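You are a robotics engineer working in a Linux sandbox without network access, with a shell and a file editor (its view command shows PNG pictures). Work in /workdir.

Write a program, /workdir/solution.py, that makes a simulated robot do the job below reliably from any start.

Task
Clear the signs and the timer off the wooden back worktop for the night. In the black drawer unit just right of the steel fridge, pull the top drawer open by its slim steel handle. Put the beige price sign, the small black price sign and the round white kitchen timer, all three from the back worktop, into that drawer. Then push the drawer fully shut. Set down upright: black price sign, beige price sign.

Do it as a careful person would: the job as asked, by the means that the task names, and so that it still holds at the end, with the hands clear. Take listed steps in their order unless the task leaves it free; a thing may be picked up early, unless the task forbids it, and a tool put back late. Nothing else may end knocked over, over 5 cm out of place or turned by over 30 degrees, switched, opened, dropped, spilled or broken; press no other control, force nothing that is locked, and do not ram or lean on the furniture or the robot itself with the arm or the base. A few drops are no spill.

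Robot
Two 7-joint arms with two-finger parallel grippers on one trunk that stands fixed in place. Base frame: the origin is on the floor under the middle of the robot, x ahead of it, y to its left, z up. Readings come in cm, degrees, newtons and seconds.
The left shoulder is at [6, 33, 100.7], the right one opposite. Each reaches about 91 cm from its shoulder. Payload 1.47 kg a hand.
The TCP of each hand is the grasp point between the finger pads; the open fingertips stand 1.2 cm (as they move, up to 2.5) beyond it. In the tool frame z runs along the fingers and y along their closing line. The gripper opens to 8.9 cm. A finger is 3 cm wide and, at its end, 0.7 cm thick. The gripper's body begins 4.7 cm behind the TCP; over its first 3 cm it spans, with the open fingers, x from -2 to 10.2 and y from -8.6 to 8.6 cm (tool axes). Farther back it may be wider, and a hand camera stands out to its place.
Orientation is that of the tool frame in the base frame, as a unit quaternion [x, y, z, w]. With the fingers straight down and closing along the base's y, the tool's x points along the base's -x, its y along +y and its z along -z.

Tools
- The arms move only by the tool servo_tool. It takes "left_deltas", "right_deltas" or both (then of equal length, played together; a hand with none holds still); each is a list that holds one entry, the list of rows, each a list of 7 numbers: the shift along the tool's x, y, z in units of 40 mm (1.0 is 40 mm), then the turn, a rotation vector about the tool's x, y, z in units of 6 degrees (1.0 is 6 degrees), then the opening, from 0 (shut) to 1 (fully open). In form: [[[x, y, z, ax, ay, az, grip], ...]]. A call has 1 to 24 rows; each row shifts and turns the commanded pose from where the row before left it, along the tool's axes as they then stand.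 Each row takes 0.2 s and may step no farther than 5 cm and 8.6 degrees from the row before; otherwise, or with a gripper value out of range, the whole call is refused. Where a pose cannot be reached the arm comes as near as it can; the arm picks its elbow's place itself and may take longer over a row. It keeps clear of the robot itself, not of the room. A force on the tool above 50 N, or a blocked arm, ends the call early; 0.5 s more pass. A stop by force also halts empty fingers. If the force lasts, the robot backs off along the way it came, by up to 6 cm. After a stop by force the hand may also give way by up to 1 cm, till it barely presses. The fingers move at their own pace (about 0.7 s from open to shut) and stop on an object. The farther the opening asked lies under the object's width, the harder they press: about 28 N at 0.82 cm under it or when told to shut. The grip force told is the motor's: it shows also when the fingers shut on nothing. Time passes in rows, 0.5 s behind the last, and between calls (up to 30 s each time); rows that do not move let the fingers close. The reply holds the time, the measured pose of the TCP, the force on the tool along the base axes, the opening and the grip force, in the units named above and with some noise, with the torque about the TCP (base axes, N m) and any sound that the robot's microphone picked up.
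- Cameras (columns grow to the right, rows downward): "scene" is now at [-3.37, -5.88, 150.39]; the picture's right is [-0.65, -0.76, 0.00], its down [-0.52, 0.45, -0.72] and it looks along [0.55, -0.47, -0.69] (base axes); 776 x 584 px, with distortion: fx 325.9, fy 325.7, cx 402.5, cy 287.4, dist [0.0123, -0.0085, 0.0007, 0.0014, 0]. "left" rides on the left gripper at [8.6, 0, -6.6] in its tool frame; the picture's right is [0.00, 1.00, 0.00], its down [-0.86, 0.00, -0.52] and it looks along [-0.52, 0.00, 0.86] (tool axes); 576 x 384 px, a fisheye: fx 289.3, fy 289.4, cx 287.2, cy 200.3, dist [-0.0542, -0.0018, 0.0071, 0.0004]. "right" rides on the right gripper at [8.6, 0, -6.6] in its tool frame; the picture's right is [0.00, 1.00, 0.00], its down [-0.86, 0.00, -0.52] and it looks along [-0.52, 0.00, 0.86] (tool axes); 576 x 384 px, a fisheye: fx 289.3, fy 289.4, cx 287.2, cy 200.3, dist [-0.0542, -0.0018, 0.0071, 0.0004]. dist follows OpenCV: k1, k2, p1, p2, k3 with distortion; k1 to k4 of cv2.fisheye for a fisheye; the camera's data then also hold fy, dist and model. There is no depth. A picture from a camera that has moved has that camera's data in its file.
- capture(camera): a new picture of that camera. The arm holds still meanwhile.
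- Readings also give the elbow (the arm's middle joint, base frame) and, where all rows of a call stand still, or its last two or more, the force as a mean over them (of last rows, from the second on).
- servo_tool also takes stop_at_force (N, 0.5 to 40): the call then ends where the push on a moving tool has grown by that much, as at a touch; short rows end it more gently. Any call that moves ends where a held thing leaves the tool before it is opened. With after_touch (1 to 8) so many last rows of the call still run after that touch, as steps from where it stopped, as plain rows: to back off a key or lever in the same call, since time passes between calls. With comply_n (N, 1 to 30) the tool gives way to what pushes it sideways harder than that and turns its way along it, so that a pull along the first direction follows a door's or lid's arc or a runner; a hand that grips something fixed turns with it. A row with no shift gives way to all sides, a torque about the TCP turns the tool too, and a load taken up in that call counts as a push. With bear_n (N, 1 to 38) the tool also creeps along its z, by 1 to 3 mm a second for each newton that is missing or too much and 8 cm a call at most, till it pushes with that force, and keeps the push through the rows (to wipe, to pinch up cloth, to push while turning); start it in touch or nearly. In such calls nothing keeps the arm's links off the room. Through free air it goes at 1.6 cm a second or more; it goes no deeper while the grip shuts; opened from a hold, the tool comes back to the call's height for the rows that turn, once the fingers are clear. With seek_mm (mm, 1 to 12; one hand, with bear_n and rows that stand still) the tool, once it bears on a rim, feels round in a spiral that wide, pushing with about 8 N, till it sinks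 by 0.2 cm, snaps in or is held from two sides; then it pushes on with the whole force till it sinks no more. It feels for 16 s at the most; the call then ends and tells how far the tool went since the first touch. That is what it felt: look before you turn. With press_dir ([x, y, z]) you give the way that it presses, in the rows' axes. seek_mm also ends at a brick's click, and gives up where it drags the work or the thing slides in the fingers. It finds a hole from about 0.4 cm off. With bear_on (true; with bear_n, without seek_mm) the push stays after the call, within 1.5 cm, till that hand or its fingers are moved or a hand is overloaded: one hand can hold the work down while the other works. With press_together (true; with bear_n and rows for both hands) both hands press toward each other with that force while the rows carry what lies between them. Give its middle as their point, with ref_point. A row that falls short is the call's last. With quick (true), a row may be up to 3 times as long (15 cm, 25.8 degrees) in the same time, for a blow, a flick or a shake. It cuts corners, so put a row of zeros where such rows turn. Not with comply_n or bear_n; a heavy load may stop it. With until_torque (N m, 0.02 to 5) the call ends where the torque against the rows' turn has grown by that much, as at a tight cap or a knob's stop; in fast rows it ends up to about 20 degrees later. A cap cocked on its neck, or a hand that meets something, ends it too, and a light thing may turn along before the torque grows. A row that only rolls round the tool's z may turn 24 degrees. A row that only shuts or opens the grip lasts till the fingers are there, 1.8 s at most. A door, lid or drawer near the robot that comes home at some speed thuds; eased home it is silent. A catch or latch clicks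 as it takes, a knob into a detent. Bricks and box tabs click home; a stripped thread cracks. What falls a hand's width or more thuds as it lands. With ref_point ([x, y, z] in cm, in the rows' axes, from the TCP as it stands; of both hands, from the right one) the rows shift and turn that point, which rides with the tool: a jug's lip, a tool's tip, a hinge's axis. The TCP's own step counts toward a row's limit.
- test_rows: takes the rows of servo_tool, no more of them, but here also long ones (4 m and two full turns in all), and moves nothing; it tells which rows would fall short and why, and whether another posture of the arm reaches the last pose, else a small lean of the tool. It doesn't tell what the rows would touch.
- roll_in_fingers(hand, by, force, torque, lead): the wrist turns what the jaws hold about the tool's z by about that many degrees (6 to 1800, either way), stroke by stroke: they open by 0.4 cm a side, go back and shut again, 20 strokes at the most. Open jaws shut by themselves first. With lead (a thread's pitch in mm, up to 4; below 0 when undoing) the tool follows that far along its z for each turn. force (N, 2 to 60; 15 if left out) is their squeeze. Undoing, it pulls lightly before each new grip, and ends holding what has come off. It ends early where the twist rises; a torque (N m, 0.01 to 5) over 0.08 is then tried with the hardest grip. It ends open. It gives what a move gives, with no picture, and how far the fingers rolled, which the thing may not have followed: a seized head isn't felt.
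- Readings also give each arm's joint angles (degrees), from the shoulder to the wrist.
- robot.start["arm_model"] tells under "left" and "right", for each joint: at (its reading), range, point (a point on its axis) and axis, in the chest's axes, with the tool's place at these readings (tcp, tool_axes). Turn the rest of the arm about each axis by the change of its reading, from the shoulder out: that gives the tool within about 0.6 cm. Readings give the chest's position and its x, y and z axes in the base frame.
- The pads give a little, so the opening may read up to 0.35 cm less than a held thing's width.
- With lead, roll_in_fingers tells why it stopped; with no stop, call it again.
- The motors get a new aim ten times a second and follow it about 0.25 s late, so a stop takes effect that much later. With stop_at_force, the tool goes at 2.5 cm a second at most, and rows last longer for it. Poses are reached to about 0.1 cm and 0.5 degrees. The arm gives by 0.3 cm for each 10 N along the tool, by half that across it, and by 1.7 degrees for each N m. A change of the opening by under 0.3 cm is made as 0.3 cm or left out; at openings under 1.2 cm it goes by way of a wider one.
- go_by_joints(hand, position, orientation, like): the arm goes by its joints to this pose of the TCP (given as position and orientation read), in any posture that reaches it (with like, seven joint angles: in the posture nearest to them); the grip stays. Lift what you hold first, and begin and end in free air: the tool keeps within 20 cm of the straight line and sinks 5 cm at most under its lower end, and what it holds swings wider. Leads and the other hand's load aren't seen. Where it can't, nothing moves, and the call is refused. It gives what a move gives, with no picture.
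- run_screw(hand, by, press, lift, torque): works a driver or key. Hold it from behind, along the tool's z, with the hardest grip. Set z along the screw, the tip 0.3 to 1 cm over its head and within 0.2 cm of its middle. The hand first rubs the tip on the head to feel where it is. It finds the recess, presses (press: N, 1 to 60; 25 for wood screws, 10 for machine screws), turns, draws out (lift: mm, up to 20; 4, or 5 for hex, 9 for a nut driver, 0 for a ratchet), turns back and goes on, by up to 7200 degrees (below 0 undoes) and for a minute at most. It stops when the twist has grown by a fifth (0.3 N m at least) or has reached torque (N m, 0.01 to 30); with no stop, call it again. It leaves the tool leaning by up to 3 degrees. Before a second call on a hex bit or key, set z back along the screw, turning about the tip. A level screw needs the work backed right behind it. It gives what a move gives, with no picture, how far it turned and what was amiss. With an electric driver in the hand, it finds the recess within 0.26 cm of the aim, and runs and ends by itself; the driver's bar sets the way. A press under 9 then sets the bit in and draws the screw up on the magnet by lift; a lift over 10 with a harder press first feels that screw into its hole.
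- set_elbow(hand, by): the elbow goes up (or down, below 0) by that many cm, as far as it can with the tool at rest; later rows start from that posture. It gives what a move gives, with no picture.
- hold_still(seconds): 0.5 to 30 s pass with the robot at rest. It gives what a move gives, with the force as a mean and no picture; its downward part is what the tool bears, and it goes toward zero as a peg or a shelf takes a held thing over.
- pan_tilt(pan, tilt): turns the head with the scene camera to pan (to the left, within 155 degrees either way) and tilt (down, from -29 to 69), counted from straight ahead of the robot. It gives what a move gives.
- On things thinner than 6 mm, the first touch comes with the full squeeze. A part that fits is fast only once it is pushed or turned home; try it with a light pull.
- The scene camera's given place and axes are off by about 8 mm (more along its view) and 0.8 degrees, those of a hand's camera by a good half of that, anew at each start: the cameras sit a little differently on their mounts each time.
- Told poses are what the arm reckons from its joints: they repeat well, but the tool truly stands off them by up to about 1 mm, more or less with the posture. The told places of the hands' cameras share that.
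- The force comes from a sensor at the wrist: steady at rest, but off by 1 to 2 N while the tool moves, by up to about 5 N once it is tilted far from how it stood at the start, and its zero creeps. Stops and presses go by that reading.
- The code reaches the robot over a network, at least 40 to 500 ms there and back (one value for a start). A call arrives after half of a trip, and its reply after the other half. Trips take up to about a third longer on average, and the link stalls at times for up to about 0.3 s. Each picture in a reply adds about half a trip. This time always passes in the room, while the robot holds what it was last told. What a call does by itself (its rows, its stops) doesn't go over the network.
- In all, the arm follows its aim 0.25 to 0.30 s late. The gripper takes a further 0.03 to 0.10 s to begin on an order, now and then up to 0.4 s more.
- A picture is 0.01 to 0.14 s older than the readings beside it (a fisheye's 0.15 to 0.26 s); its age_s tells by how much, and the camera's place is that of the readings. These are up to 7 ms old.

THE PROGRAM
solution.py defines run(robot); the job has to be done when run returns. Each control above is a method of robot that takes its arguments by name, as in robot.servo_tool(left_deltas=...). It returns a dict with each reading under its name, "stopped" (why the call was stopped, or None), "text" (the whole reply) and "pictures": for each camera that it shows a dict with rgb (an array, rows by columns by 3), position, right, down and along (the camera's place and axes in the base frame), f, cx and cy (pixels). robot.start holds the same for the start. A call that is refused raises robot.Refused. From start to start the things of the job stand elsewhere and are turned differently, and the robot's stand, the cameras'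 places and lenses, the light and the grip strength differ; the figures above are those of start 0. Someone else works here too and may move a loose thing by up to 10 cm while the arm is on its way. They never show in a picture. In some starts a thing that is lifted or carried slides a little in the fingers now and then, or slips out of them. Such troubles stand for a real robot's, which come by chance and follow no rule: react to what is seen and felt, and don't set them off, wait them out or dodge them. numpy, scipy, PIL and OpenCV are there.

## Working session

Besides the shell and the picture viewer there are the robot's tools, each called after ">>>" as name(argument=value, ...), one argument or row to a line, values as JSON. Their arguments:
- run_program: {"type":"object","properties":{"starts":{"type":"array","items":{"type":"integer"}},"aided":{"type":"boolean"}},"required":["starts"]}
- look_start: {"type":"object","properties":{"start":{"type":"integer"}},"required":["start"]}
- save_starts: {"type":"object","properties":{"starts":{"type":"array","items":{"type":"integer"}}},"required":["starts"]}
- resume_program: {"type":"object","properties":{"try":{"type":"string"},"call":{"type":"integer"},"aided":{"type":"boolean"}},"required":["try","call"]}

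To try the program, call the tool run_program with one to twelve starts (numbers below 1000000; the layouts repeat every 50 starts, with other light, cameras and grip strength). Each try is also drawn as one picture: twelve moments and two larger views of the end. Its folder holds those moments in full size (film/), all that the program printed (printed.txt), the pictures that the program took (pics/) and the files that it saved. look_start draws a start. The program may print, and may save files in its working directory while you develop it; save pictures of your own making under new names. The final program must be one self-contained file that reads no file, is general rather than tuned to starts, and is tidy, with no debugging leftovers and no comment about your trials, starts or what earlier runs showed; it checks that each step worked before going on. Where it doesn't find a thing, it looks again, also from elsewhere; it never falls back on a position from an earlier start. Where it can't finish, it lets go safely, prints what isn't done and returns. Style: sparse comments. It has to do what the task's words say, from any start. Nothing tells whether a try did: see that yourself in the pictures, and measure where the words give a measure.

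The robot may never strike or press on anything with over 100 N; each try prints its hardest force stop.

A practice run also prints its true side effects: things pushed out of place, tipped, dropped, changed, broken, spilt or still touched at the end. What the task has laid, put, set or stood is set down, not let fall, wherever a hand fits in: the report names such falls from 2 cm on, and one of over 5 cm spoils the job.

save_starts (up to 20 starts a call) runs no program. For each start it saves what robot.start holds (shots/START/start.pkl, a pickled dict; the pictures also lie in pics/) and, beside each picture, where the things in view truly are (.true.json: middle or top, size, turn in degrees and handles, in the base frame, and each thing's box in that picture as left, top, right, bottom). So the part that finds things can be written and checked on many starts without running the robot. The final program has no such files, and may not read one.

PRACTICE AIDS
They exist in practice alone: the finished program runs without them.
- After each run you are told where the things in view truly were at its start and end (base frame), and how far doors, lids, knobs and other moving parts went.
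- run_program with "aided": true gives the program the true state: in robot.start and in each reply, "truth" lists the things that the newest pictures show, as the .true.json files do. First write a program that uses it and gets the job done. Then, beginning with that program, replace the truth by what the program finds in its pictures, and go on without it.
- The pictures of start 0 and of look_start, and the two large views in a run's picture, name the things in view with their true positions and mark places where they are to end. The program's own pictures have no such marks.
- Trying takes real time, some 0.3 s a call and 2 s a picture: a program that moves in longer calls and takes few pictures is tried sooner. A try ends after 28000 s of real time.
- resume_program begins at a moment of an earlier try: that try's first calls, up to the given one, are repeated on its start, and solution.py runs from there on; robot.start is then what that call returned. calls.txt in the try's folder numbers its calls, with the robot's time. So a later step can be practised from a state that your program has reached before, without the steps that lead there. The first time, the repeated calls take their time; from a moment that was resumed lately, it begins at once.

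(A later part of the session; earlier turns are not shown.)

```bash
cd /workdir; ls; ls src dev runs; wc -l src/*; cat src/a_geom.py
```

```text
__pycache__
dev
pics
runs
shots
solution.py
src
start0
tab.py
dev:
__pycache__
all.sh
base.py
build.sh
caps.txt
carve.pkl
carve.py
carve2.py
fake.py
lint.py
mont.py
offfall.py
offline.py
ov.py
t1.py
truth.py
viz.py

runs:
003_start4
004_start4
005_start4
006_start4
007_start4
008_start4
009_start4
010_start4
011_start4
012_start0
012_start1
012_start13
012_start17
012_start2
012_start23
012_start26
012_start5
013_start23
014_start5
015_start5
016_start5
017_start5
018_start5
019_start53
019_start56
019_start57
019_start58
019_start59
019_start60
019_start61
019_start62
019_start64
019_start72
019_start73
019_start78

src:
a_geom.py
b_plan.py
d_body.py
e_job.py
x_exp.py
x_top.py
y_stub.py
  401 src/a_geom.py
  318 src/b_plan.py
  101 src/d_body.py
  277 src/e_job.py
   15 src/x_exp.py
   41 src/x_top.py
   97 src/y_stub.py
 1250 total
"""Put the two price signs and the kitchen timer into the top drawer and shut it.

Lengths are in cm, angles in degrees, poses are 4x4 matrices (often in batches).
The work is done in the counter's frame, which is found in the pictures: its origin
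is on the floor under the worktop's front edge, level with the middle of the drawer
unit; x points to the wall, y to the left, z up.
"""
from collections import namedtuple

import cv2
import numpy as np
from scipy.spatial import cKDTree
from scipy.spatial.transform import Rotation

HANDS = ('left', 'right')
OTHER = {'left': 'right', 'right': 'left'}
TIMER, BLACK, BEIGE, MUG, JUG = 'timer', 'black sign', 'beige sign', 'mug', 'jug'
WORKTOP, DRAWER_FLOOR, HANDLE_HEIGHT = 91.0, 76.8, 80.5
OPEN = 8.9
FINGERTIP = 2.47
BELOW = np.array([0, 0, -1.0])
# Clear L-shaped stands: width, length of the leaning plate, depth of the foot, lean.
STANDS = {BEIGE: (12.0, 8.25, 4.0, 12.0), BLACK: (7.8, 5.9, 2.55, 16.0)}
UPRIGHT, ON_BACK, ON_FACE = 'upright', 'on its back', 'on its face'
TIMER_RADIUS, TIMER_HEIGHT = 3.1, 6.3
GRIP_WIDTHS = {BEIGE: 0.3, BLACK: 0.3, TIMER: 6.2}
OPENINGS = {BEIGE: (3.0, 4.6, 6.8, OPEN), BLACK: (3.0, 4.6, 6.8, OPEN), TIMER: (OPEN,)}
RELEASES = {BEIGE: 3.6, BLACK: 3.6, TIMER: 8.4}
HANDLE_OPENING = 3.4
# Twists and rocks that a pinch may give a sign, and the least that such a plan costs.
PINCH_KINDS = [((0,), (0,), 0), ((-30, -15, 0, 15, 30), (-24, -12, 0, 12, 24), 5),
               ((-45, -30, -15, 0, 15, 30, 45), (-48, -36, 36, 46, 56, 64), 9)]

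# Furniture, as x, y and z ranges.
WORKTOP_SLAB = (0, 60, -77, 250, 87.5, WORKTOP)
CLUTTER = (0, 42, -38, 41, WORKTOP, 101.5)
FURNITURE = [
    (4, 60, -77, 250, 0, 87.5),         # cabinets
    (0, 60, -77, 250, 87.5, 88.5),      # worktop's overhang
    (-1, 4, -11, 11, 0, 68),            # lower drawer handles
    (-1, 4, 24.5, 250, 0, 87.5),        # fridge
    (-1, 4, -77, -62, 0, 87.5),         # cupboard handle
    (5.5, 60, -74, -38, 91, 103),       # oven base
    (1, 60, -74, -37.5, 103, 166),      # oven
    (-4, 1, -73, -38, 132.5, 136.5),    # oven handle
    (4, 60, 41, 130, 91, 147),          # espresso machine
    (-4, 4, 58, 130, 104, 135),         # its levers
    (34, 60, 24, 41, 91, 126),          # milk carton and grinder
    (41.3, 49, -17.2, -6.8, 91, 106),   # sugar
    (41, 60, -29, 15, 114, 146),        # shelf and vase
    (58, 70, -77, 250, 91, 220),        # wall
    (0, 60, -77, 52, 164, 220),         # hood
    (-200, 60, -200, -110, 0, 200),     # display case
    (-200, -112, -200, 250, 0, 200),    # front counter
]
# The robot's plate, mast and head, in its base frame.
PLATE = (-13, 17.5, -46, 46, 66, 74.5)
MAST = [(-13.5, -6.5, -3.5, 3.5, 74, 146), (-16, 2, -9, 9, 141, 160)]

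# Capsules round the right arm at zero angles, from the shoulder: link, two ends, radius.
ARM_CAPSULES = [
    (0, (0, 0, -22), (0, 0, -12), 6.0), (1, (0, -4, 0), (0, 4, 0), 5.4), (1, (0, -1, -7), (0, -1, -7), 5.2),
    (2, (0, 8, 0), (0, 7, 9), 5.2), (2, (0, 2, 11), (0, 0, 20), 5.0),
    (3, (2, 1, 24), (5.2, 3, 29.3), 4.9), (3, (5.2, -2.5, 29.3), (5.2, -2.5, 29.3), 4.9),
    (4, (5.2, -7.5, 29.3), (-2.5, -6.5, 37), 4.6), (4, (-2.5, -1, 39), (-2.5, 0, 49), 4.9),
    (5, (-2.5, -3, 53), (-2.5, -6.3, 57), 3.5), (5, (-2.5, -6.3, 60), (-2.5, -6, 63.5), 4.0),
    (6, (-2.5, -2, 63.5), (-2.5, 2.5, 63.5), 4.3), (6, (-6, 1, 64), (-6.5, 0, 67.5), 4.4),
    (6, (-10.1, 0, 63), (-10.1, 0, 69), 4.3),
]
# Balls round the gripper's body and camera, in the tool frame: x, y, z, radius.
PALM_BALLS = [(x, y, -6.5, 2.3) for x in (-0.7, 0.7) for y in (-3.2, 0, 3.2)] + [
    (0, -2.2, -9.5, 3.3), (0, 2.2, -9.5, 3.3), (0, -1.4, -13, 3.8), (0, 1.4, -13, 3.8), (0, 0, -17, 4.1),
    (0, -4.8, -16.4, 1.2), (0, 4.8, -16.4, 1.2), (-4.2, 0, -10, 2.5), (6, 0, -10.6, 1.3), (9, 0, -8.2, 2.4)]
# Balls along a finger: x, y outward from the pad, z from the tip, radius.
FINGER_BALLS = [(x, r, z, r) for z, r in ((-0.4, 0.4), (-1.3, 0.55)) for x in (-1.1, 0, 1.1)] + [
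    (x, r, z, r) for z, r in ((-2.4, 0.7), (-3.5, 0.8)) for x in (-0.8, 0.8)] + [
    (0, 1.5, -4.9, 1.3), (0, 2.6, -5.6, 1.4)]
FINGER_MARGIN, PALM_MARGIN, ARM_MARGIN = 0.3, 0.7, 1.6
JOINT_LOW = np.array([-170, -85, -150, 27, -168, -82, -170.0])
JOINT_HIGH = np.array([170, 110, 150, 160, 168, 150, 170.0])
JOINT_LEVER = np.radians([70, 70, 40, 50, 25, 27, 12])


class Failure(Exception):
    pass


def unit(v):
    return v / np.maximum(np.linalg.norm(v, axis=-1, keepdims=True), 1e-9)


def grid(*axes):
    return [a.ravel() for a in np.meshgrid(*axes, indexing='ij')]


def stack(*parts):
    return np.stack(np.broadcast_arrays(*parts), -1).astype(float)


def pose(p=(0, 0, 0), R=np.eye(3)):
    p, R = np.asarray(p, float), np.asarray(R, float)
    T = np.zeros(np.broadcast_shapes(p.shape[:-1], R.shape[:-2]) + (4, 4))
    T[..., :3, :3], T[..., :3, 3], T[..., 3, 3] = R, p, 1
    return T


def shift(x=0, y=0, z=0):
    return pose(stack(x, y, z))


def turn(axis, degrees):
    i = 'xyz'.index(axis)
    j, k = (i + 1) % 3, (i + 2) % 3
    a = np.radians(degrees)
    T = pose(np.zeros(np.shape(a) + (3,)))
    T[..., j, j] = T[..., k, k] = np.cos(a)
    T[..., k, j], T[..., j, k] = np.sin(a), -np.sin(a)
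    return T


def inverse(T):
    R = np.swapaxes(T[..., :3, :3], -1, -2)
    return pose(-(R @ T[..., :3, 3:])[..., 0], R)


def apply(T, points):
    return np.asarray(points) @ np.swapaxes(T[..., :3, :3], -1, -2) + T[..., None, :3, 3]


def rotation_vector(T):
    return Rotation.from_matrix(T[..., :3, :3]).as_rotvec(degrees=True)


def apart(A, B):
    """Distance and angle between two poses."""
    D = inverse(A) @ B
    return np.linalg.norm(D[:3, 3]), np.linalg.norm(rotation_vector(D))


DOWN = turn('y', 180)
HAND_CAMERA = pose((8.6, 0, -6.6)) @ turn('y', -31.1) @ turn('z', 90)


class Solid:
    """A box, grown by `rim` in its own x and y; a cylinder is a grown line."""

    def __init__(self, ranges, frame=np.eye(4), rim=0.0):
        low, high = np.reshape(ranges, (3, 2)).T
        self.frame = frame @ pose((low + high) / 2)
        self.half, self.rim = (high - low) / 2, rim
        reach = np.abs(self.frame[:3, :3]) @ (self.half + (rim, rim, 0))
        self.low, self.high = self.frame[:3, 3] - reach, self.frame[:3, 3] + reach

    def distance(self, points):
        d = np.abs((points - self.frame[:3, 3]) @ self.frame[:3, :3]) - self.half
        side = np.hypot(np.maximum(d[..., 0], 0), np.maximum(d[..., 1], 0)) - self.rim
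        side += np.minimum(np.maximum(d[..., 0], d[..., 1]), 0)
        outside = np.hypot(np.maximum(side, 0), np.maximum(d[..., 2], 0))
        return outside + np.minimum(np.maximum(side, d[..., 2]), 0)


def clearance(centres, radii, solids, enough=3.0):
    """For each set of balls, its least distance from the solids."""
    gap = np.full(len(centres), enough)
    if len(centres):
        low = centres.min(0) - radii[:, None] - enough
        high = centres.max(0) + radii[:, None] + enough
        for solid in solids:
            near = np.all((low < solid.high) & (high > solid.low), 1)
            if near.any():
                gap = np.minimum(gap, (solid.distance(centres[:, near]) - radii[near]).min(1))
    return gap


def drawer_solids(out):
    frame = shift(-out)
    return [Solid(r, frame) for r in [
        (4, 5.8, -24, 24, 69, 87.5), (5.8, 6.9, -21.2, 21.2, 74, 84.4),
        (5.8, 50, 20, 21.2, 74, 84.4), (5.8, 50, -21.2, -20, 74, 84.4),
        (-0.6, 0.6, -10, 10, 79.9, 81.1), (0, 4, 7.5, 8.5, 80, 81), (0, 4, -8.5, -7.5, 80, 81)]]


def supports(out):
    return [Solid(WORKTOP_SLAB), Solid((5.8, 50, -21, 21, 74, DRAWER_FLOOR), shift(-out))]


def in_drawer(T):
    return bool(T[2, 3] < WORKTOP - 5)


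def thing_solids(name, T):
    """A sign's frame is at the middle of its plate's lower edge, y to the back."""
    if name in STANDS:
        width, length, depth, lean = STANDS[name]
        return [Solid((-width / 2, width / 2, -0.25, 0.25, 0, length), T @ turn('x', -lean)),
                Solid((-width / 2, width / 2, 0, depth, 0, 0.3), T)]
    if name == TIMER:
        return [Solid((0, 0, 0, 0, 0, TIMER_HEIGHT), T, TIMER_RADIUS)]
    return [Solid((0, 0, 0, 0, 0, 10), T, 4.2), Solid((0, 7, 0, 0, 1, 9.5), T, 1.2)]


def resting(name, attitude):
    """A sign's pose in a level frame; a fallen one has the edge that it tips over on the frame's x axis."""
    _, length, depth, lean = STANDS[name]
    if attitude == ON_BACK:
        top = apply(turn('x', -lean), [(0, 0, length)])[0]
        return turn('x', -90 - np.degrees(np.arctan2(depth - top[1], top[2]))) @ shift(y=-depth)
    if attitude == ON_FACE:
        return turn('z', 180) @ turn('x', 90 + lean)
    return np.eye(4)


def attitude_of(name, T):
    """How the thing lies, and the level frame that it lies in."""
    if name not in STANDS:
        return UPRIGHT, T
    attitude = max((UPRIGHT, ON_BACK, ON_FACE), key=lambda a: resting(name, a)[2, :3] @ T[2, :3])
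    return attitude, T @ inverse(resting(name, attitude))


def thing_balls(name):
    if name == TIMER:
        angle, z = grid(np.radians(np.arange(0, 360, 30)), (0.6, 3.1, 5.7))
        return stack(2.55 * np.cos(angle), 2.55 * np.sin(angle), z, 0.6)
    width, length, depth, lean = STANDS[name]
    across = np.linspace(0.3 - width / 2, width / 2 - 0.3, 7)
    x, z = grid(across, np.linspace(0.3, length - 0.3, 4))
    points = np.vstack([apply(turn('x', -lean), stack(x, 0, z)), stack(across, depth - 0.3, 0.3)])
    return np.column_stack([points, np.full(len(points), 0.3)])


def gripper_balls(width):
    """Balls round the gripper at this opening, their radii with the margin to keep."""
    tip = 1.2 + np.sqrt(5.5 ** 2 - (width / 2 - 0.85) ** 2) - 4.16
    finger = np.array(FINGER_BALLS) + (0, width / 2, tip, FINGER_MARGIN)
    knuckle = (0, 4.0 + 3.1 * width / OPEN, -4.4 - 2.2 * width / OPEN, 1.4 + FINGER_MARGIN)
    side = np.vstack([finger, knuckle])
    return np.vstack([side, side * (1, -1, 1, 1), np.array(PALM_BALLS) + (0, 0, 0, PALM_MARGIN)])


def ball_clearance(balls, poses, solids):
    flat = poses.reshape(-1, 4, 4)
    return clearance(apply(flat, balls[:, :3]), balls[:, 3], solids).reshape(poses.shape[:-2])


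class Arm:
    def __init__(self, start, hand):
        model = start['arm_model'][hand]
        chest = pose(start['chest position'], np.transpose(start['chest axes']))
        axes = unit(np.array(model['axis']) @ chest[:3, :3].T)
        points = apply(chest, model['point'])
        tool = chest @ pose(model['tcp'], Rotation.from_matrix(np.transpose(model['tool_axes'])).as_matrix())
        for i in reversed(range(7)):
            R = Rotation.from_rotvec(-model['at'][i] * axes[i], degrees=True).as_matrix()
            back = pose(points[i] - R @ points[i], R)
            axes[i + 1:], points[i + 1:], tool = axes[i + 1:] @ R.T, apply(back, points[i + 1:]), back @ tool
        self.axes, self.points, self.zero = axes, points, tool
        self.cross = np.cross(np.eye(3), axes[:, None])
        self.mount = np.eye(4)
        mirror = (1, -1 if hand == 'left' else 1, 1)
        balls = [(link, *(points[0] + p * mirror), radius) for link, a, b, radius in ARM_CAPSULES
                 for p in np.linspace(a, b, 1 + int(np.ceil(np.linalg.norm(np.subtract(a, b)) / 4.6)))]
        self.link, self.shape = np.array(balls)[:, 0].astype(int), np.array(balls)[:, 1:]
        spread = np.random.default_rng(0).normal(size=(60000, 7)) * (60, 35, 35, 45, 55, 50, 130)
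        q = spread + (10, 15, 0, 95, 0, 45, 0)
        self.library = q[np.all((q > JOINT_LOW) & (q < JOINT_HIGH), 1)]
        self.index = cKDTree(self.features(self.tool(self.library)))

    @staticmethod
    def features(T):
        return np.concatenate([T[:, :3, 3], 25 * T[:, :3, 2], 14 * T[:, :3, 0]], 1)

    @property
    def shoulder(self):
        return apply(self.mount, self.points[:1])[0]

    def links(self, q):
        q = np.radians(np.atleast_2d(q))[..., None, None]
        R = np.eye(3) + np.sin(q) * self.cross + (1 - np.cos(q)) * (self.cross @ self.cross)
        joints = pose(self.points - (R @ self.points[..., None])[..., 0], R)
        links = [np.broadcast_to(self.mount, (len(q), 4, 4))]
        for i in range(7):
            links.append(links[-1] @ joints[:, i])
        return np.stack(links, 1)

    def tool(self, q):
        return self.links(q)[:, 7] @ self.zero

    def within_reach(self, T):
        s = apply(inverse(T), self.shoulder[None])[..., 0, :]
        return np.hypot(np.hypot(s[..., 0], s[..., 1]) - 7.6, s[..., 2] + 24.7) < 64.8

    def seeds(self, T, count):
        return self.library[self.index.query(self.features(inverse(self.mount) @ T), count)[1]]

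    def solve(self, T, q, steps=25):
        """Damped least squares from q; gives the angles and whether they reach T."""
        q = np.array(q, float)
        error = np.zeros(len(q))
        todo = np.arange(len(q))
        for _ in range(steps):
            if not len(todo):
                break
            links = self.links(q[todo])
            now = links[:, 7] @ self.zero
            spin = rotation_vector(T[todo] @ np.swapaxes(pose(R=now[:, :3, :3]), 1, 2))
            miss = np.concatenate([T[todo, :3, 3] - now[:, :3, 3], 25 * np.radians(spin)], 1)
            error[todo] = np.linalg.norm(miss, axis=1)
            axes = (links[:, 1:, :3, :3] @ self.axes[..., None])[..., 0]
            points = apply(links[:, 1:], self.points[:, None])[:, :, 0]
            J = np.concatenate([np.cross(axes, now[:, None, :3, 3] - points), 25 * axes], 2)
            damping = (0.3 + 3 * error[todo])[:, None, None] * np.eye(6)
            step = J @ np.linalg.solve(np.swapaxes(J, 1, 2) @ J + damping, miss[..., None])
            q[todo] = np.clip(q[todo] + np.degrees(step[..., 0]), JOINT_LOW - 4, JOINT_HIGH + 4)
            todo = todo[error[todo] > 0.03]
        return q, (error < 0.1) & np.all((q > JOINT_LOW - 3) & (q < JOINT_HIGH + 3), 1)

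    def follow(self, ways, q):
        """Joint paths along rows of poses, starting near q, and whether they hold."""
        q, good = self.solve(ways[:, 0], q, 35)
        path = [q]
        for i in range(1, ways.shape[1]):
            q = q.copy()
            q[good], reached = self.solve(ways[good, i], q[good])
            good[good] = reached
            good &= np.abs(q - path[-1]).max(1) < 35
            path.append(q)
        return np.stack(path, 1), good

    def balls(self, q, width):
        links = self.links(q)
        hand = gripper_balls(width)
        arm = apply(links[:, self.link], self.shape[:, None, :3])[:, :, 0]
        centres = np.concatenate([arm, apply(links[:, 7] @ self.zero, hand[:, :3])], 1)
        return centres, np.concatenate([self.shape[:, 3] + ARM_MARGIN, hand[:, 3]])

    def clearance(self, q, width, solids, hand=True):
        """Least distance from the solids; below zero also where the arm meets itself."""
        centres, radii = self.balls(q, width)
        link = np.concatenate([self.link, np.full(len(radii) - len(self.link), 7)])
        moving = (link > 0) & (hand | (link < 7))
        gap = clearance(centres[:, moving], radii[moving], solids)
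        big = (link < 7) | (radii > 2.9)
        i, j = np.nonzero((link[None] - link[:, None] >= 3) & (link > 4) & big & big[:, None])
        own = np.linalg.norm(centres[:, i] - centres[:, j], axis=2) - radii[i] - radii[j] + ARM_MARGIN
        return np.minimum(gap, 4 * own.min(1))

    def solids(self, q, width):
        centres, radii = self.balls(q, width)
        return [Solid((0, 0, 0, 0, -r, r), pose(c), r) for c, r in zip(centres[0], radii) if r > 0.9]


def joint_distance(a, b):
    return np.linalg.norm((a - b) * JOINT_LEVER, axis=-1)


def awkwardness(q):
    near_limit = np.maximum(12 - np.minimum(q - JOINT_LOW, JOINT_HIGH - q), 0)
    return (np.abs(q[..., 2]) + np.abs(q[..., 4])) / 90 + near_limit.sum(-1) / 8


def tightness(gap):
    return np.where(gap < 0, np.inf, 1.5 * np.maximum(1.6 - gap, 0) ** 2)


def route(start, goal, free, rng, rounds=16):
    """A short chain of straight joint moves on which free(q) holds, or None."""
    def open_between(a, b):
        passable = np.ones(len(a), bool)
        for spacing in (25.0, 7.0, 1.8):
            edges = np.nonzero(passable)[0]
            if len(edges):
                counts = np.ceil(joint_distance(a[edges], b[edges]) / spacing).astype(int) + 1
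                edge = np.repeat(edges, counts)
                part = np.concatenate([np.arange(1, n + 1) / n for n in counts])[:, None]
                passable[edge[~free(a[edge] + part * (b[edge] - a[edge]))]] = False
        return passable

    def length(chain):
        return joint_distance(np.array(chain[1:]), np.array(chain[:-1])).sum()

    if open_between(start[None], goal[None])[0]:
        return [start, goal]
    trees = [[start]], [[goal]]
    for attempt in range(rounds):
        side = attempt % 2
        own, other = (np.array([chain[-1] for chain in trees[k]]) for k in (side, 1 - side))
        parent = rng.integers(len(own), size=150) * (rng.random(150) < 0.6)
        noise = rng.normal(size=(150, 7)) * 18 * rng.uniform(0.2, 1.2 + 0.15 * attempt, (150, 1))
        new = own[parent] + rng.uniform(0, 0.6, (150, 7)) * (other[0] - own[parent]) + noise
        new = np.clip(new, JOINT_LOW, JOINT_HIGH)
        keep = np.nonzero(free(new))[0][:50]
        keep = keep[open_between(own[parent[keep]], new[keep])]
        grown = [trees[side][parent[k]] + [new[k]] for k in keep]
        trees[side].extend(grown)
        nearest = joint_distance(new[keep, None], other).argmin(1)
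        i, j = np.unique([np.tile(np.arange(len(keep)), 2), np.append(nearest, 0 * nearest)], axis=1)
        chains = [grown[i[k]] + trees[1 - side][j[k]][::-1] for k in np.nonzero(open_between(new[keep[i]], other[j]))[0]]
        if chains:
            return min(chains, key=length)[::1 - 2 * side]
    return None
```

```bash
cd /workdir; cat src/b_plan.py
```

```text
Grasp = namedtuple('Grasp', 'hand way path opening closing spans seat hold cost')
Carry = namedtuple('Carry', 'way end cost')
Touch = namedtuple('Touch', 'hand way path cost')
# How far its crest has sunk, in foot depths, when a fallen sign tips onto its foot.
SINK = {ON_BACK: 0.3, ON_FACE: 0.72}
RIGHTING_FORCE = {ON_BACK: 9, ON_FACE: 4}


def placed(p):
    """Poses from rows of x, y, z, yaw, rock and roll."""
    p = np.asarray(p, float)
    return pose(p[..., :3]) @ turn('z', p[..., 3]) @ turn('x', p[..., 4]) @ turn('y', p[..., 5])


def placement(T):
    return np.concatenate([T[:3, 3], Rotation.from_matrix(T[:3, :3]).as_euler('ZXY', degrees=True)])


def sweep(keys, counts):
    legs = [np.linspace(a, b, n + 1, axis=1)[:, 1:] for a, b, n in zip(keys, keys[1:], counts)]
    return np.concatenate([keys[0][:, None]] + legs, 1)


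def cheapest(cost, count):
    order = np.argsort(cost, kind='stable')[:count]
    return order[np.isfinite(cost[order])]


def postures(arm, ways, opening, solids, seeds=5):
    """Joint paths along the ways: the way that each follows, the paths, their costs."""
    index = np.nonzero(arm.within_reach(ways).all(1))[0]
    if not len(index):
        return index, np.zeros((0, ways.shape[1], 7)), np.zeros(0)
    q = arm.seeds(ways[index, 0], 3 * seeds)[:, ::3].reshape(-1, 7)
    index = np.repeat(index, seeds)
    path, good = arm.follow(ways[index], q)
    return index[good], path[good], path_cost(arm, path[good], opening, solids)


def path_cost(arm, path, opening, solids):
    gap = arm.clearance(path.reshape(-1, 7), opening, solids, hand=False)
    return tightness(gap.reshape(path.shape[:2]).min(1)) + awkwardness(path).max(1)


def sign_pinches(name, T, twists, rocks, arm):
    """Pinches on the plate's faces: the sign's and the tool's poses and the opening, stage by stage.

    Where the arm cannot line up with the plate, the closing fingers twist the sign
    on the worktop or rock it over the edge of its foot, and the hand goes with it.
    """
    width, length, depth, lean = STANDS[name]
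    along, down, slant, flip, twist, rock = grid(
        np.linspace(-1, 1, 5) * (width / 2 - 1), np.linspace(0.3, 0.38 * length, 4), np.arange(-75, 76, 12.5), (0, 180), twists, rocks)
    on_plate = shift(along, 0, length - down) @ turn('y', 180 + slant) @ turn('z', flip)
    x, z = grid(np.linspace(-1.2, 1.2, 5), np.linspace(-1.0, 2.2, 5))
    pad = apply(on_plate, stack(x, 0, z))
    cover = ((np.abs(pad[..., 0]) < width / 2) & (pad[..., 2] < length)).mean(1)
    hold = turn('x', -lean) @ on_plate
    part, heel = np.linspace(0, 1, 7)[:, None], depth * (rock < 0)
    stages = T @ shift(along, 1) @ turn('z', part * twist) @ shift(-along, heel - 1)
    stages = np.swapaxes(stages @ turn('x', part * rock) @ shift(y=-heel), 0, 1)
    off_middle = np.abs(along) / width * 2
    cost = (slant / 55) ** 2 + 0.6 * off_middle ** 2 + 2 * np.maximum(0.75 - cover, 0) + 0.8 * (down.max() - down)
    cost += np.hypot(twist, rock) / 7 + (twist / 22) ** 2 * off_middle
    keep = (cover > 0.55) & arm.within_reach(stages[:, -1] @ hold)
    stages, hold, cost, along = stages[keep], hold[keep], cost[keep], along[keep]

    plates = stages @ turn('x', -lean)
    edge = (plates @ shift(along, 0, length)[:, None])[..., :3, 3]
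    tools = pose(edge - edge[:, -1:]) @ (stages[:, -1] @ hold)[:, None]
    plates = inverse(tools) @ plates
    x, z = grid((-1.9, 0, 1.9), np.arange(-3.0, 2.6, 0.5))
    normal, origin = plates[..., None, :3, 1], plates[..., None, :3, 3]
    y = ((normal * (origin - stack(x, 0, z))).sum(-1)) / normal[..., 1]
    hit = (stack(x, y, z) - origin) @ plates[..., :3, :3]
    between = (np.abs(hit[..., 0]) < width / 2 + 0.3) & (hit[..., 2] < length + 0.3)
    low, high = np.where(between, y, 9).min(-1), np.where(between, y, -9).max(-1)
    cost[(high < low).any(1)] = np.inf
    return stages, tools @ shift(y=(low + high) / 2), high - low + 0.6, cost


def timer_pinches(T):
    heading, slant, back, height = grid(np.arange(0, 360, 10), np.arange(-70, 71, 10), (0, 0.6, 1.2), (2.3, 2.8, 3.3))
    tools = T @ shift(z=height) @ turn('z', heading) @ turn('y', 180 + slant) @ shift(z=-back)
    cost = (slant / 55) ** 2 + 0.5 * back + 0.5 * np.abs(height - 2.8)
    tools = np.repeat(tools[:, None], 3, 1)
    return np.broadcast_to(T, tools.shape), tools, np.full(tools.shape[:2], 7.0), cost


def grasps(arm, hand, name, pinches, room, bases, others):
    """The pinches that the arm can make, each with its way in from free air."""
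    stages, tools, spans, cost = pinches
    if not len(cost):
        return []
    T, walls, solids = stages[0, 0], room + others, room + bases + others
    up = (T @ turn('x', -STANDS[name][3]))[:3, 2] if name in STANDS else np.array([0, 0, 1.0])
    rise, back = np.array([5.5, 5.5, 5.5, 3.7, 1.8, 0]), np.array([5, 2.5, 0, 0, 0, 0])
    ways = np.concatenate([pose(rise[:, None] * up) @ tools[:, :1] @ shift(z=-back), tools[:, -1:]], 1)
    index = np.nonzero(arm.within_reach(ways).all(1) & np.isfinite(cost))[0]
    hold = inverse(stages[:, -1]) @ tools[:, -1]
    shut = gripper_balls(GRIP_WIDTHS[name])
    palm = ball_clearance(shut[-len(PALM_BALLS):], hold[index], thing_solids(name, np.eye(4))) + 1.0
    gap = np.minimum(ball_clearance(shut, tools[index, -1], solids), palm)
    index, gap = index[gap > 0], gap[gap > 0]
    swept = ball_clearance(thing_balls(name), stages[index, ::2], walls)
    gap = np.minimum(gap, np.where(swept < swept[:, :1] - 0.1, swept, 3).min(1))
    found = []
    for opening in OPENINGS[name]:
        fits = (gap > 0) & (spans[index, 0] < opening) & (spans[index, 0] > opening - 5)
        some, balls = index[fits], gripper_balls(opening)
        around = np.minimum(ball_clearance(balls, ways[some, :-1], walls).min(1),
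                            ball_clearance(balls, ways[some, -2], bases) * 3)
        inside = ball_clearance(balls[:-len(PALM_BALLS)], ways[some, :-1], thing_solids(name, T)).min(1)
        total = cost[some] + tightness(np.minimum(gap[fits], around)) + tightness(inside + 0.1) + 0.05 * opening
        best = cheapest(total, 480)
        best = np.concatenate([best[:100], best[100::5]])
        which, path, strain = postures(arm, ways[some[best], ::-1], opening, solids)
        total = total[best[which]] + strain
        for k in cheapest(total, 300):
            i = some[best[which[k]]]
            found.append(Grasp(hand, ways[i, :-1], path[k, ::-1], opening, tools[i], spans[i],
                               stages[i, -1], hold[i], total[k]))
    return found


def distinct(name, candidates, count):
    def differ(a, b):
        if name == TIMER:
            return np.abs(a.hold[2, :3] - b.hold[2, :3]).max() > 0.1
        return np.abs(a.path[-1] - b.path[-1])[3:].max() > 14

    chosen = []
    for grasp in sorted(candidates, key=lambda g: g.cost):
        if all(grasp.hand != g.hand or differ(grasp, g) for g in chosen):
            chosen.append(grasp)
            if len(chosen) == count:
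                break
    return chosen


def drawer_spots(name, out, reserved):
    x, y, yaw = grid(np.arange(9.5 - out, -2, 2.0), np.arange(-15, 16, 2.5), np.arange(-180, 180, 15))
    spots = stack(x, y, DRAWER_FLOOR, yaw, 0, 0)
    crowding = np.clip(1.5 - ball_clearance(thing_balls(name), placed(spots), reserved), 0, 2)
    return spots, 0.05 * (15 - np.abs(y)) + 2 * crowding


def worktop_spots(name, arms, tried):
    """Places near the front where a thing can be taken afresh from above."""
    x, y, yaw = grid((6.5, 10, 14, 18), np.arange(-27, 34, 4), np.arange(-180, 180, 15))
    costs = []
    for arm in arms.values():
        dx, dy = x - arm.shoulder[0], y - arm.shoulder[1]
        across = np.abs(np.sin(np.arctan2(dy, dx) - np.radians(yaw))) * (name in STANDS)
        costs.append(np.maximum(np.hypot(dx, dy) - 60, 0) * (0.15 + 0.4 * across))
    again = sum(np.maximum(14 - np.hypot(x - T[0, 3], y - T[1, 3]), 0) for T in tried)
    return stack(x, y, WORKTOP, yaw, 0, 0), np.min(costs, 0) + 0.2 * np.maximum(-18 - y, 0) + again


def plan_carry(arm, q, name, seat, hold, spots, room, bases, others):
    """A way that keeps the thing low and over the worktop or the drawer, to one of the spots.

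    Ways are rows of the tool's place and the thing's yaw, rock and roll.
    """
    width, release = GRIP_WIDTHS[name], RELEASES[name]
    walls, solids, wrist = room + others, room + bases + others, pose(R=hold[:3, :3])
    thing, shut = thing_balls(name), gripper_balls(width)
    ends, cost = spots
    gap = ball_clearance(thing, placed(ends), walls)
    ends, cost = ends[gap > 1.2], (cost + 0.5 * (3 - gap) ** 2)[gap > 1.2]
    tool = placed(ends) @ hold
    ends[:, :3] = tool[:, :3, 3]
    floor = ball_clearance(shut, tool, bases)
    gap = ball_clearance(gripper_balls(release), shift(z=np.array([0, 4, 8])) @ tool[:, None], walls).min(1)
    cost = cost + tightness(np.where((floor > -0.2) & arm.within_reach(shift(z=9) @ tool), gap - 0.5, -1))
    start = np.concatenate([(seat @ hold)[:3, 3], placement(seat)[3:]])
    swing = (ends[:, 3] - start[3] + 180) % 360 - 180
    ends, swing = np.tile(ends, (2, 1)), np.concatenate([swing, swing - 360 * np.sign(swing)])
    ends[:, 3] = start[3] + swing
    cost = np.tile(cost, 2) + np.abs(swing) / 150
    best = np.concatenate([cheapest(np.where(np.round(swing / 30) == k, cost, np.inf), 60)[::4] for k in range(-8, 9)])
    if not len(best):
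        return None
    ends, cost = ends[best], cost[best]
    direct = placed(sweep([np.tile(start, (len(ends), 1)), ends], [9])) @ wrist
    path, good = arm.follow(direct, np.tile(q, (len(ends), 1)))
    cost[good] += path_cost(arm, path[good, -1:], release, solids)
    best = cheapest(np.where(good, cost, np.inf), 30)[::3]
    if not len(best):
        return None

    pick, height, retreat, early, lane = grid(best, (0, 5.5, 10), (0, 8), (0, 0.6), (0, 1))
    ends, cost = ends[pick], cost[pick] + 0.25 * height + 0.03 * retreat
    first = np.tile(start, (len(pick), 1))
    lifted = first + (0, 0, 1.6, 0, 0, 0)
    raised, above = lifted.copy(), ends.copy()
    raised[:, :2] -= retreat[:, None] * (seat @ hold)[:2, 2]
    raised[:, 2] = above[:, 2] = max(WORKTOP + hold[2, 3], start[2]) + 1.8 + height
    via = raised + early[:, None] * (above - raised)
    via[:, 0] = np.minimum(raised[:, 0], np.maximum(ends[:, 0], 4))
    via[:, 1] = np.where(lane, ends[:, 1], np.clip(raised[:, 1], -15, 15))
    keys = [first, lifted, raised, via, above, ends]
    fine = placed(sweep(keys, (1, 8, 22, 18, 10))) @ wrist
    gap = np.minimum(ball_clearance(thing, fine @ inverse(hold), walls), ball_clearance(shut, fine, walls))
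    gap += np.maximum(1.2 - gap[:, :1], 0) * np.clip(1.5 - np.arange(gap.shape[1]) / 16, 0, 1)
    under = ball_clearance(thing, fine[:, 1:-4] @ inverse(hold), bases).min(1)
    cost = cost + tightness(np.where(under > 0.3, gap.min(1) - 0.6, -1))
    for best in np.split(cheapest(cost, len(cost)), [20, 70]):
        if len(best):
            ways = placed(sweep([key[best] for key in keys], (1, 3, 8, 8, 4))) @ wrist
            path, good = arm.follow(ways, np.tile(q, (len(best), 1)))
            total = np.where(good, cost[best], np.inf)
            total[good] += path_cost(arm, path[good], width, solids)
            for k in cheapest(total, 1):
                return Carry(ways[k], ways[k, -1] @ inverse(hold), total[k])
    return None


def plan_stroke(arms, start, goal, rooms):
    """The hold on the handle that takes the drawer farthest from `start` toward `goal`."""
    pitch, swing, side, flip = grid((15, 25, 35, 45, 55, 62), np.arange(-45, 46, 15), (-4, 0, 4), (0, 180))
    hold = shift(0, side, HANDLE_HEIGHT) @ turn('y', 90 + pitch) @ turn('z', 90) @ turn('y', swing) @ turn('z', flip)
    hold = hold @ shift(z=-0.3)
    cost = ((pitch - 48) / 22) ** 2 + (swing / 40) ** 2 + 0.05 * np.abs(side)
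    balls, retreat = gripper_balls(HANDLE_OPENING), shift(z=-np.array([7.0, 3.5, 0]))
    front = ball_clearance(balls, hold[:, None] @ retreat, drawer_solids(0)[:4]).min(1)
    for end in np.linspace(goal, start, 7)[:-1]:
        outs = np.linspace(start, end, 8)
        ways = np.concatenate([shift(-start) @ hold[:, None] @ retreat[:-1], shift(-outs) @ hold[:, None],
                               shift(-end) @ hold[:, None] @ retreat[1::-1]], 1)
        found = []
        for hand, arm in arms.items():
            solids = rooms[hand] + supports(0)
            tight = cost + tightness(np.minimum(front, ball_clearance(balls, ways, solids).min(1)))
            index = cheapest(tight, 300)
            which, path, strain = postures(arm, ways[index], HANDLE_OPENING, solids, 6)
            for k, out in ((1, start), (5, outs[3]), (9, end)):
                strain += tightness(arm.clearance(path[:, k], HANDLE_OPENING, drawer_solids(out), hand=False))
            total = tight[index[which]] + strain
            found += [(total[k], hand, ways[index[which[k]]], path[k], end) for k in cheapest(total, 5)]
        for _, *stroke in sorted(found, key=lambda f: f[0]):
            yield stroke


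def plan_touch(arms, frame, points, leans, overhang, rooms, own=()):
    """The cheapest way to lead the shut fingertips through the points; they reach `overhang` behind them."""
    lean, slant, roll = grid(leans, np.arange(-45, 46, 15), (0, 90, 180, 270))
    half = np.where(roll % 180, 1.5, 0.7)
    tip = shift(y=np.minimum(overhang - half, half - 0.45)) @ turn('x', lean) @ turn('y', 180 + slant) @ turn('z', roll)
    ways = frame @ pose(points) @ (tip @ shift(z=-FINGERTIP))[:, None]
    balls, found = gripper_balls(0), []
    cost = (slant / 35) ** 2 + ((lean - np.mean(leans)) / np.ptp(leans) * 2) ** 2 + 2 * np.maximum(overhang - 2 * half, 0)
    cost += tightness(ball_clearance(balls, ways[:, -2], own) + 2.0)
    for hand, arm in arms.items():
        total = cost + tightness(ball_clearance(balls, ways, rooms[hand]).min(1))
        best = cheapest(np.where(arm.within_reach(ways).all(1), total, np.inf), 40)
        which, path, strain = postures(arm, ways[best], 0, rooms[hand], 3)
        total = total[best[which]] + strain
        found += [Touch(hand, ways[best[which[k]]], path[k], total[k]) for k in cheapest(total, 1)]
    return min(found, key=lambda touch: touch.cost, default=None)


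def crest(name, attitude):
    """The highest edge of a fallen sign, in its level frame."""
    return apply(resting(name, attitude), [(0, STANDS[name][2] * (attitude == ON_FACE), 0)])[0]


def plan_righting(arms, name, attitude, frame, rooms):
    """Bearing on the crest of a fallen sign and drawing it away from the plate tips the sign onto its foot."""
    depth = STANDS[name][2]
    standing = frame @ (shift(y=-depth - 0.5) if attitude == ON_BACK else turn('z', 180))
    if ball_clearance(thing_balls(name), standing[None], rooms['left'])[0] < 0.8:
        return None
    end = (0, -depth - 0.5, -SINK[attitude] * depth)
    points = crest(name, attitude) + np.array([(0, 0, 9), (0, 0, 2), (0, 0, 0), end, (0, end[1] - 1, 9)])
    if attitude == ON_BACK:
        return plan_touch(arms, frame, points, (-10, 0, 10, 20), 0.9, rooms)
    return plan_touch(arms, frame, points, (-10, 0, 10, 20), 0.6 * depth, rooms, thing_solids(name, standing)[:1])


def plan_shove(arms, name, attitude, frame, rooms, places):
    """A drag that brings a fallen sign to the nearest place with room to right it."""
    moves = places - apply(frame, [(0, 2, 0)])[0] * (1, 1, 0) - (0, 0, frame[2, 3])
    body = resting(name, attitude)
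    gap = ball_clearance(thing_balls(name), pose(moves) @ frame @ body, rooms['left'])
    for move in moves[cheapest(np.linalg.norm(moves, axis=1) + 3 * tightness(gap - 1.0), 14)]:
        righting = np.linalg.norm(move) > 1.5 and plan_righting(arms, name, attitude, pose(move) @ frame, rooms)
        if righting and righting.cost < 6:
            move = move @ frame[:3, :3]
            _, length, _, lean = STANDS[name]
            on_crest = attitude == ON_BACK and move[1] > 0
            point = apply(body @ turn('x', -lean), [(0, 0, 0 if on_crest else 0.4 * length)])[0]
            steps = np.array([0.5 * move + (0, 0, 11), (0, 0, 2.5), (0, 0, 0), move, move + (0, 0, 11)])
            shove = plan_touch(arms, frame, point + steps, np.arange(-45, 46, 15), 0.8, rooms)
            if shove:
                return shove
    return None


def rest_posture(arm, partner, room):
    """A folded posture that leaves the other arm and the head's view free."""
    swing, lean, bend, wrist = grid(np.arange(-90, 91, 15), (-75, -50, -25), (95, 120, 145), (45, 90))
    q = stack(swing, lean, 0, bend, 0, wrist, 0)
    x, y, z = grid((-25, 0, 25), (-25, 0, 25), (85, 105, 125))
    sources = [partner.shoulder, partner.shoulder + (0, 0, 25), apply(arm.mount, [(-3, 0, 150)])[0]]
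    busy = np.concatenate([np.linspace(source, stack(x, y, z), 8).reshape(-1, 3) for source in sources])
    distance = cKDTree(busy).query(arm.balls(q, OPEN)[0][:, arm.link.tolist().index(3):])[0]
    gap = arm.clearance(q, OPEN, room)
    cost = np.maximum(32 - distance, 0).mean(1) + 0.5 * np.maximum(25 - distance.min(1), 0) + np.abs(swing) / 25
    return q[np.argmin(cost + tightness(gap - 1.2))]


def camera_poses(target, heading, pitch, distance, roll):
    """Tool poses from which the hand camera looks at the target."""
    camera = pose(target) @ turn('z', heading) @ turn('y', 90 + pitch) @ shift(z=-distance) @ turn('z', roll - 90)
    return camera @ turn('x', -6) @ inverse(HAND_CAMERA)
```

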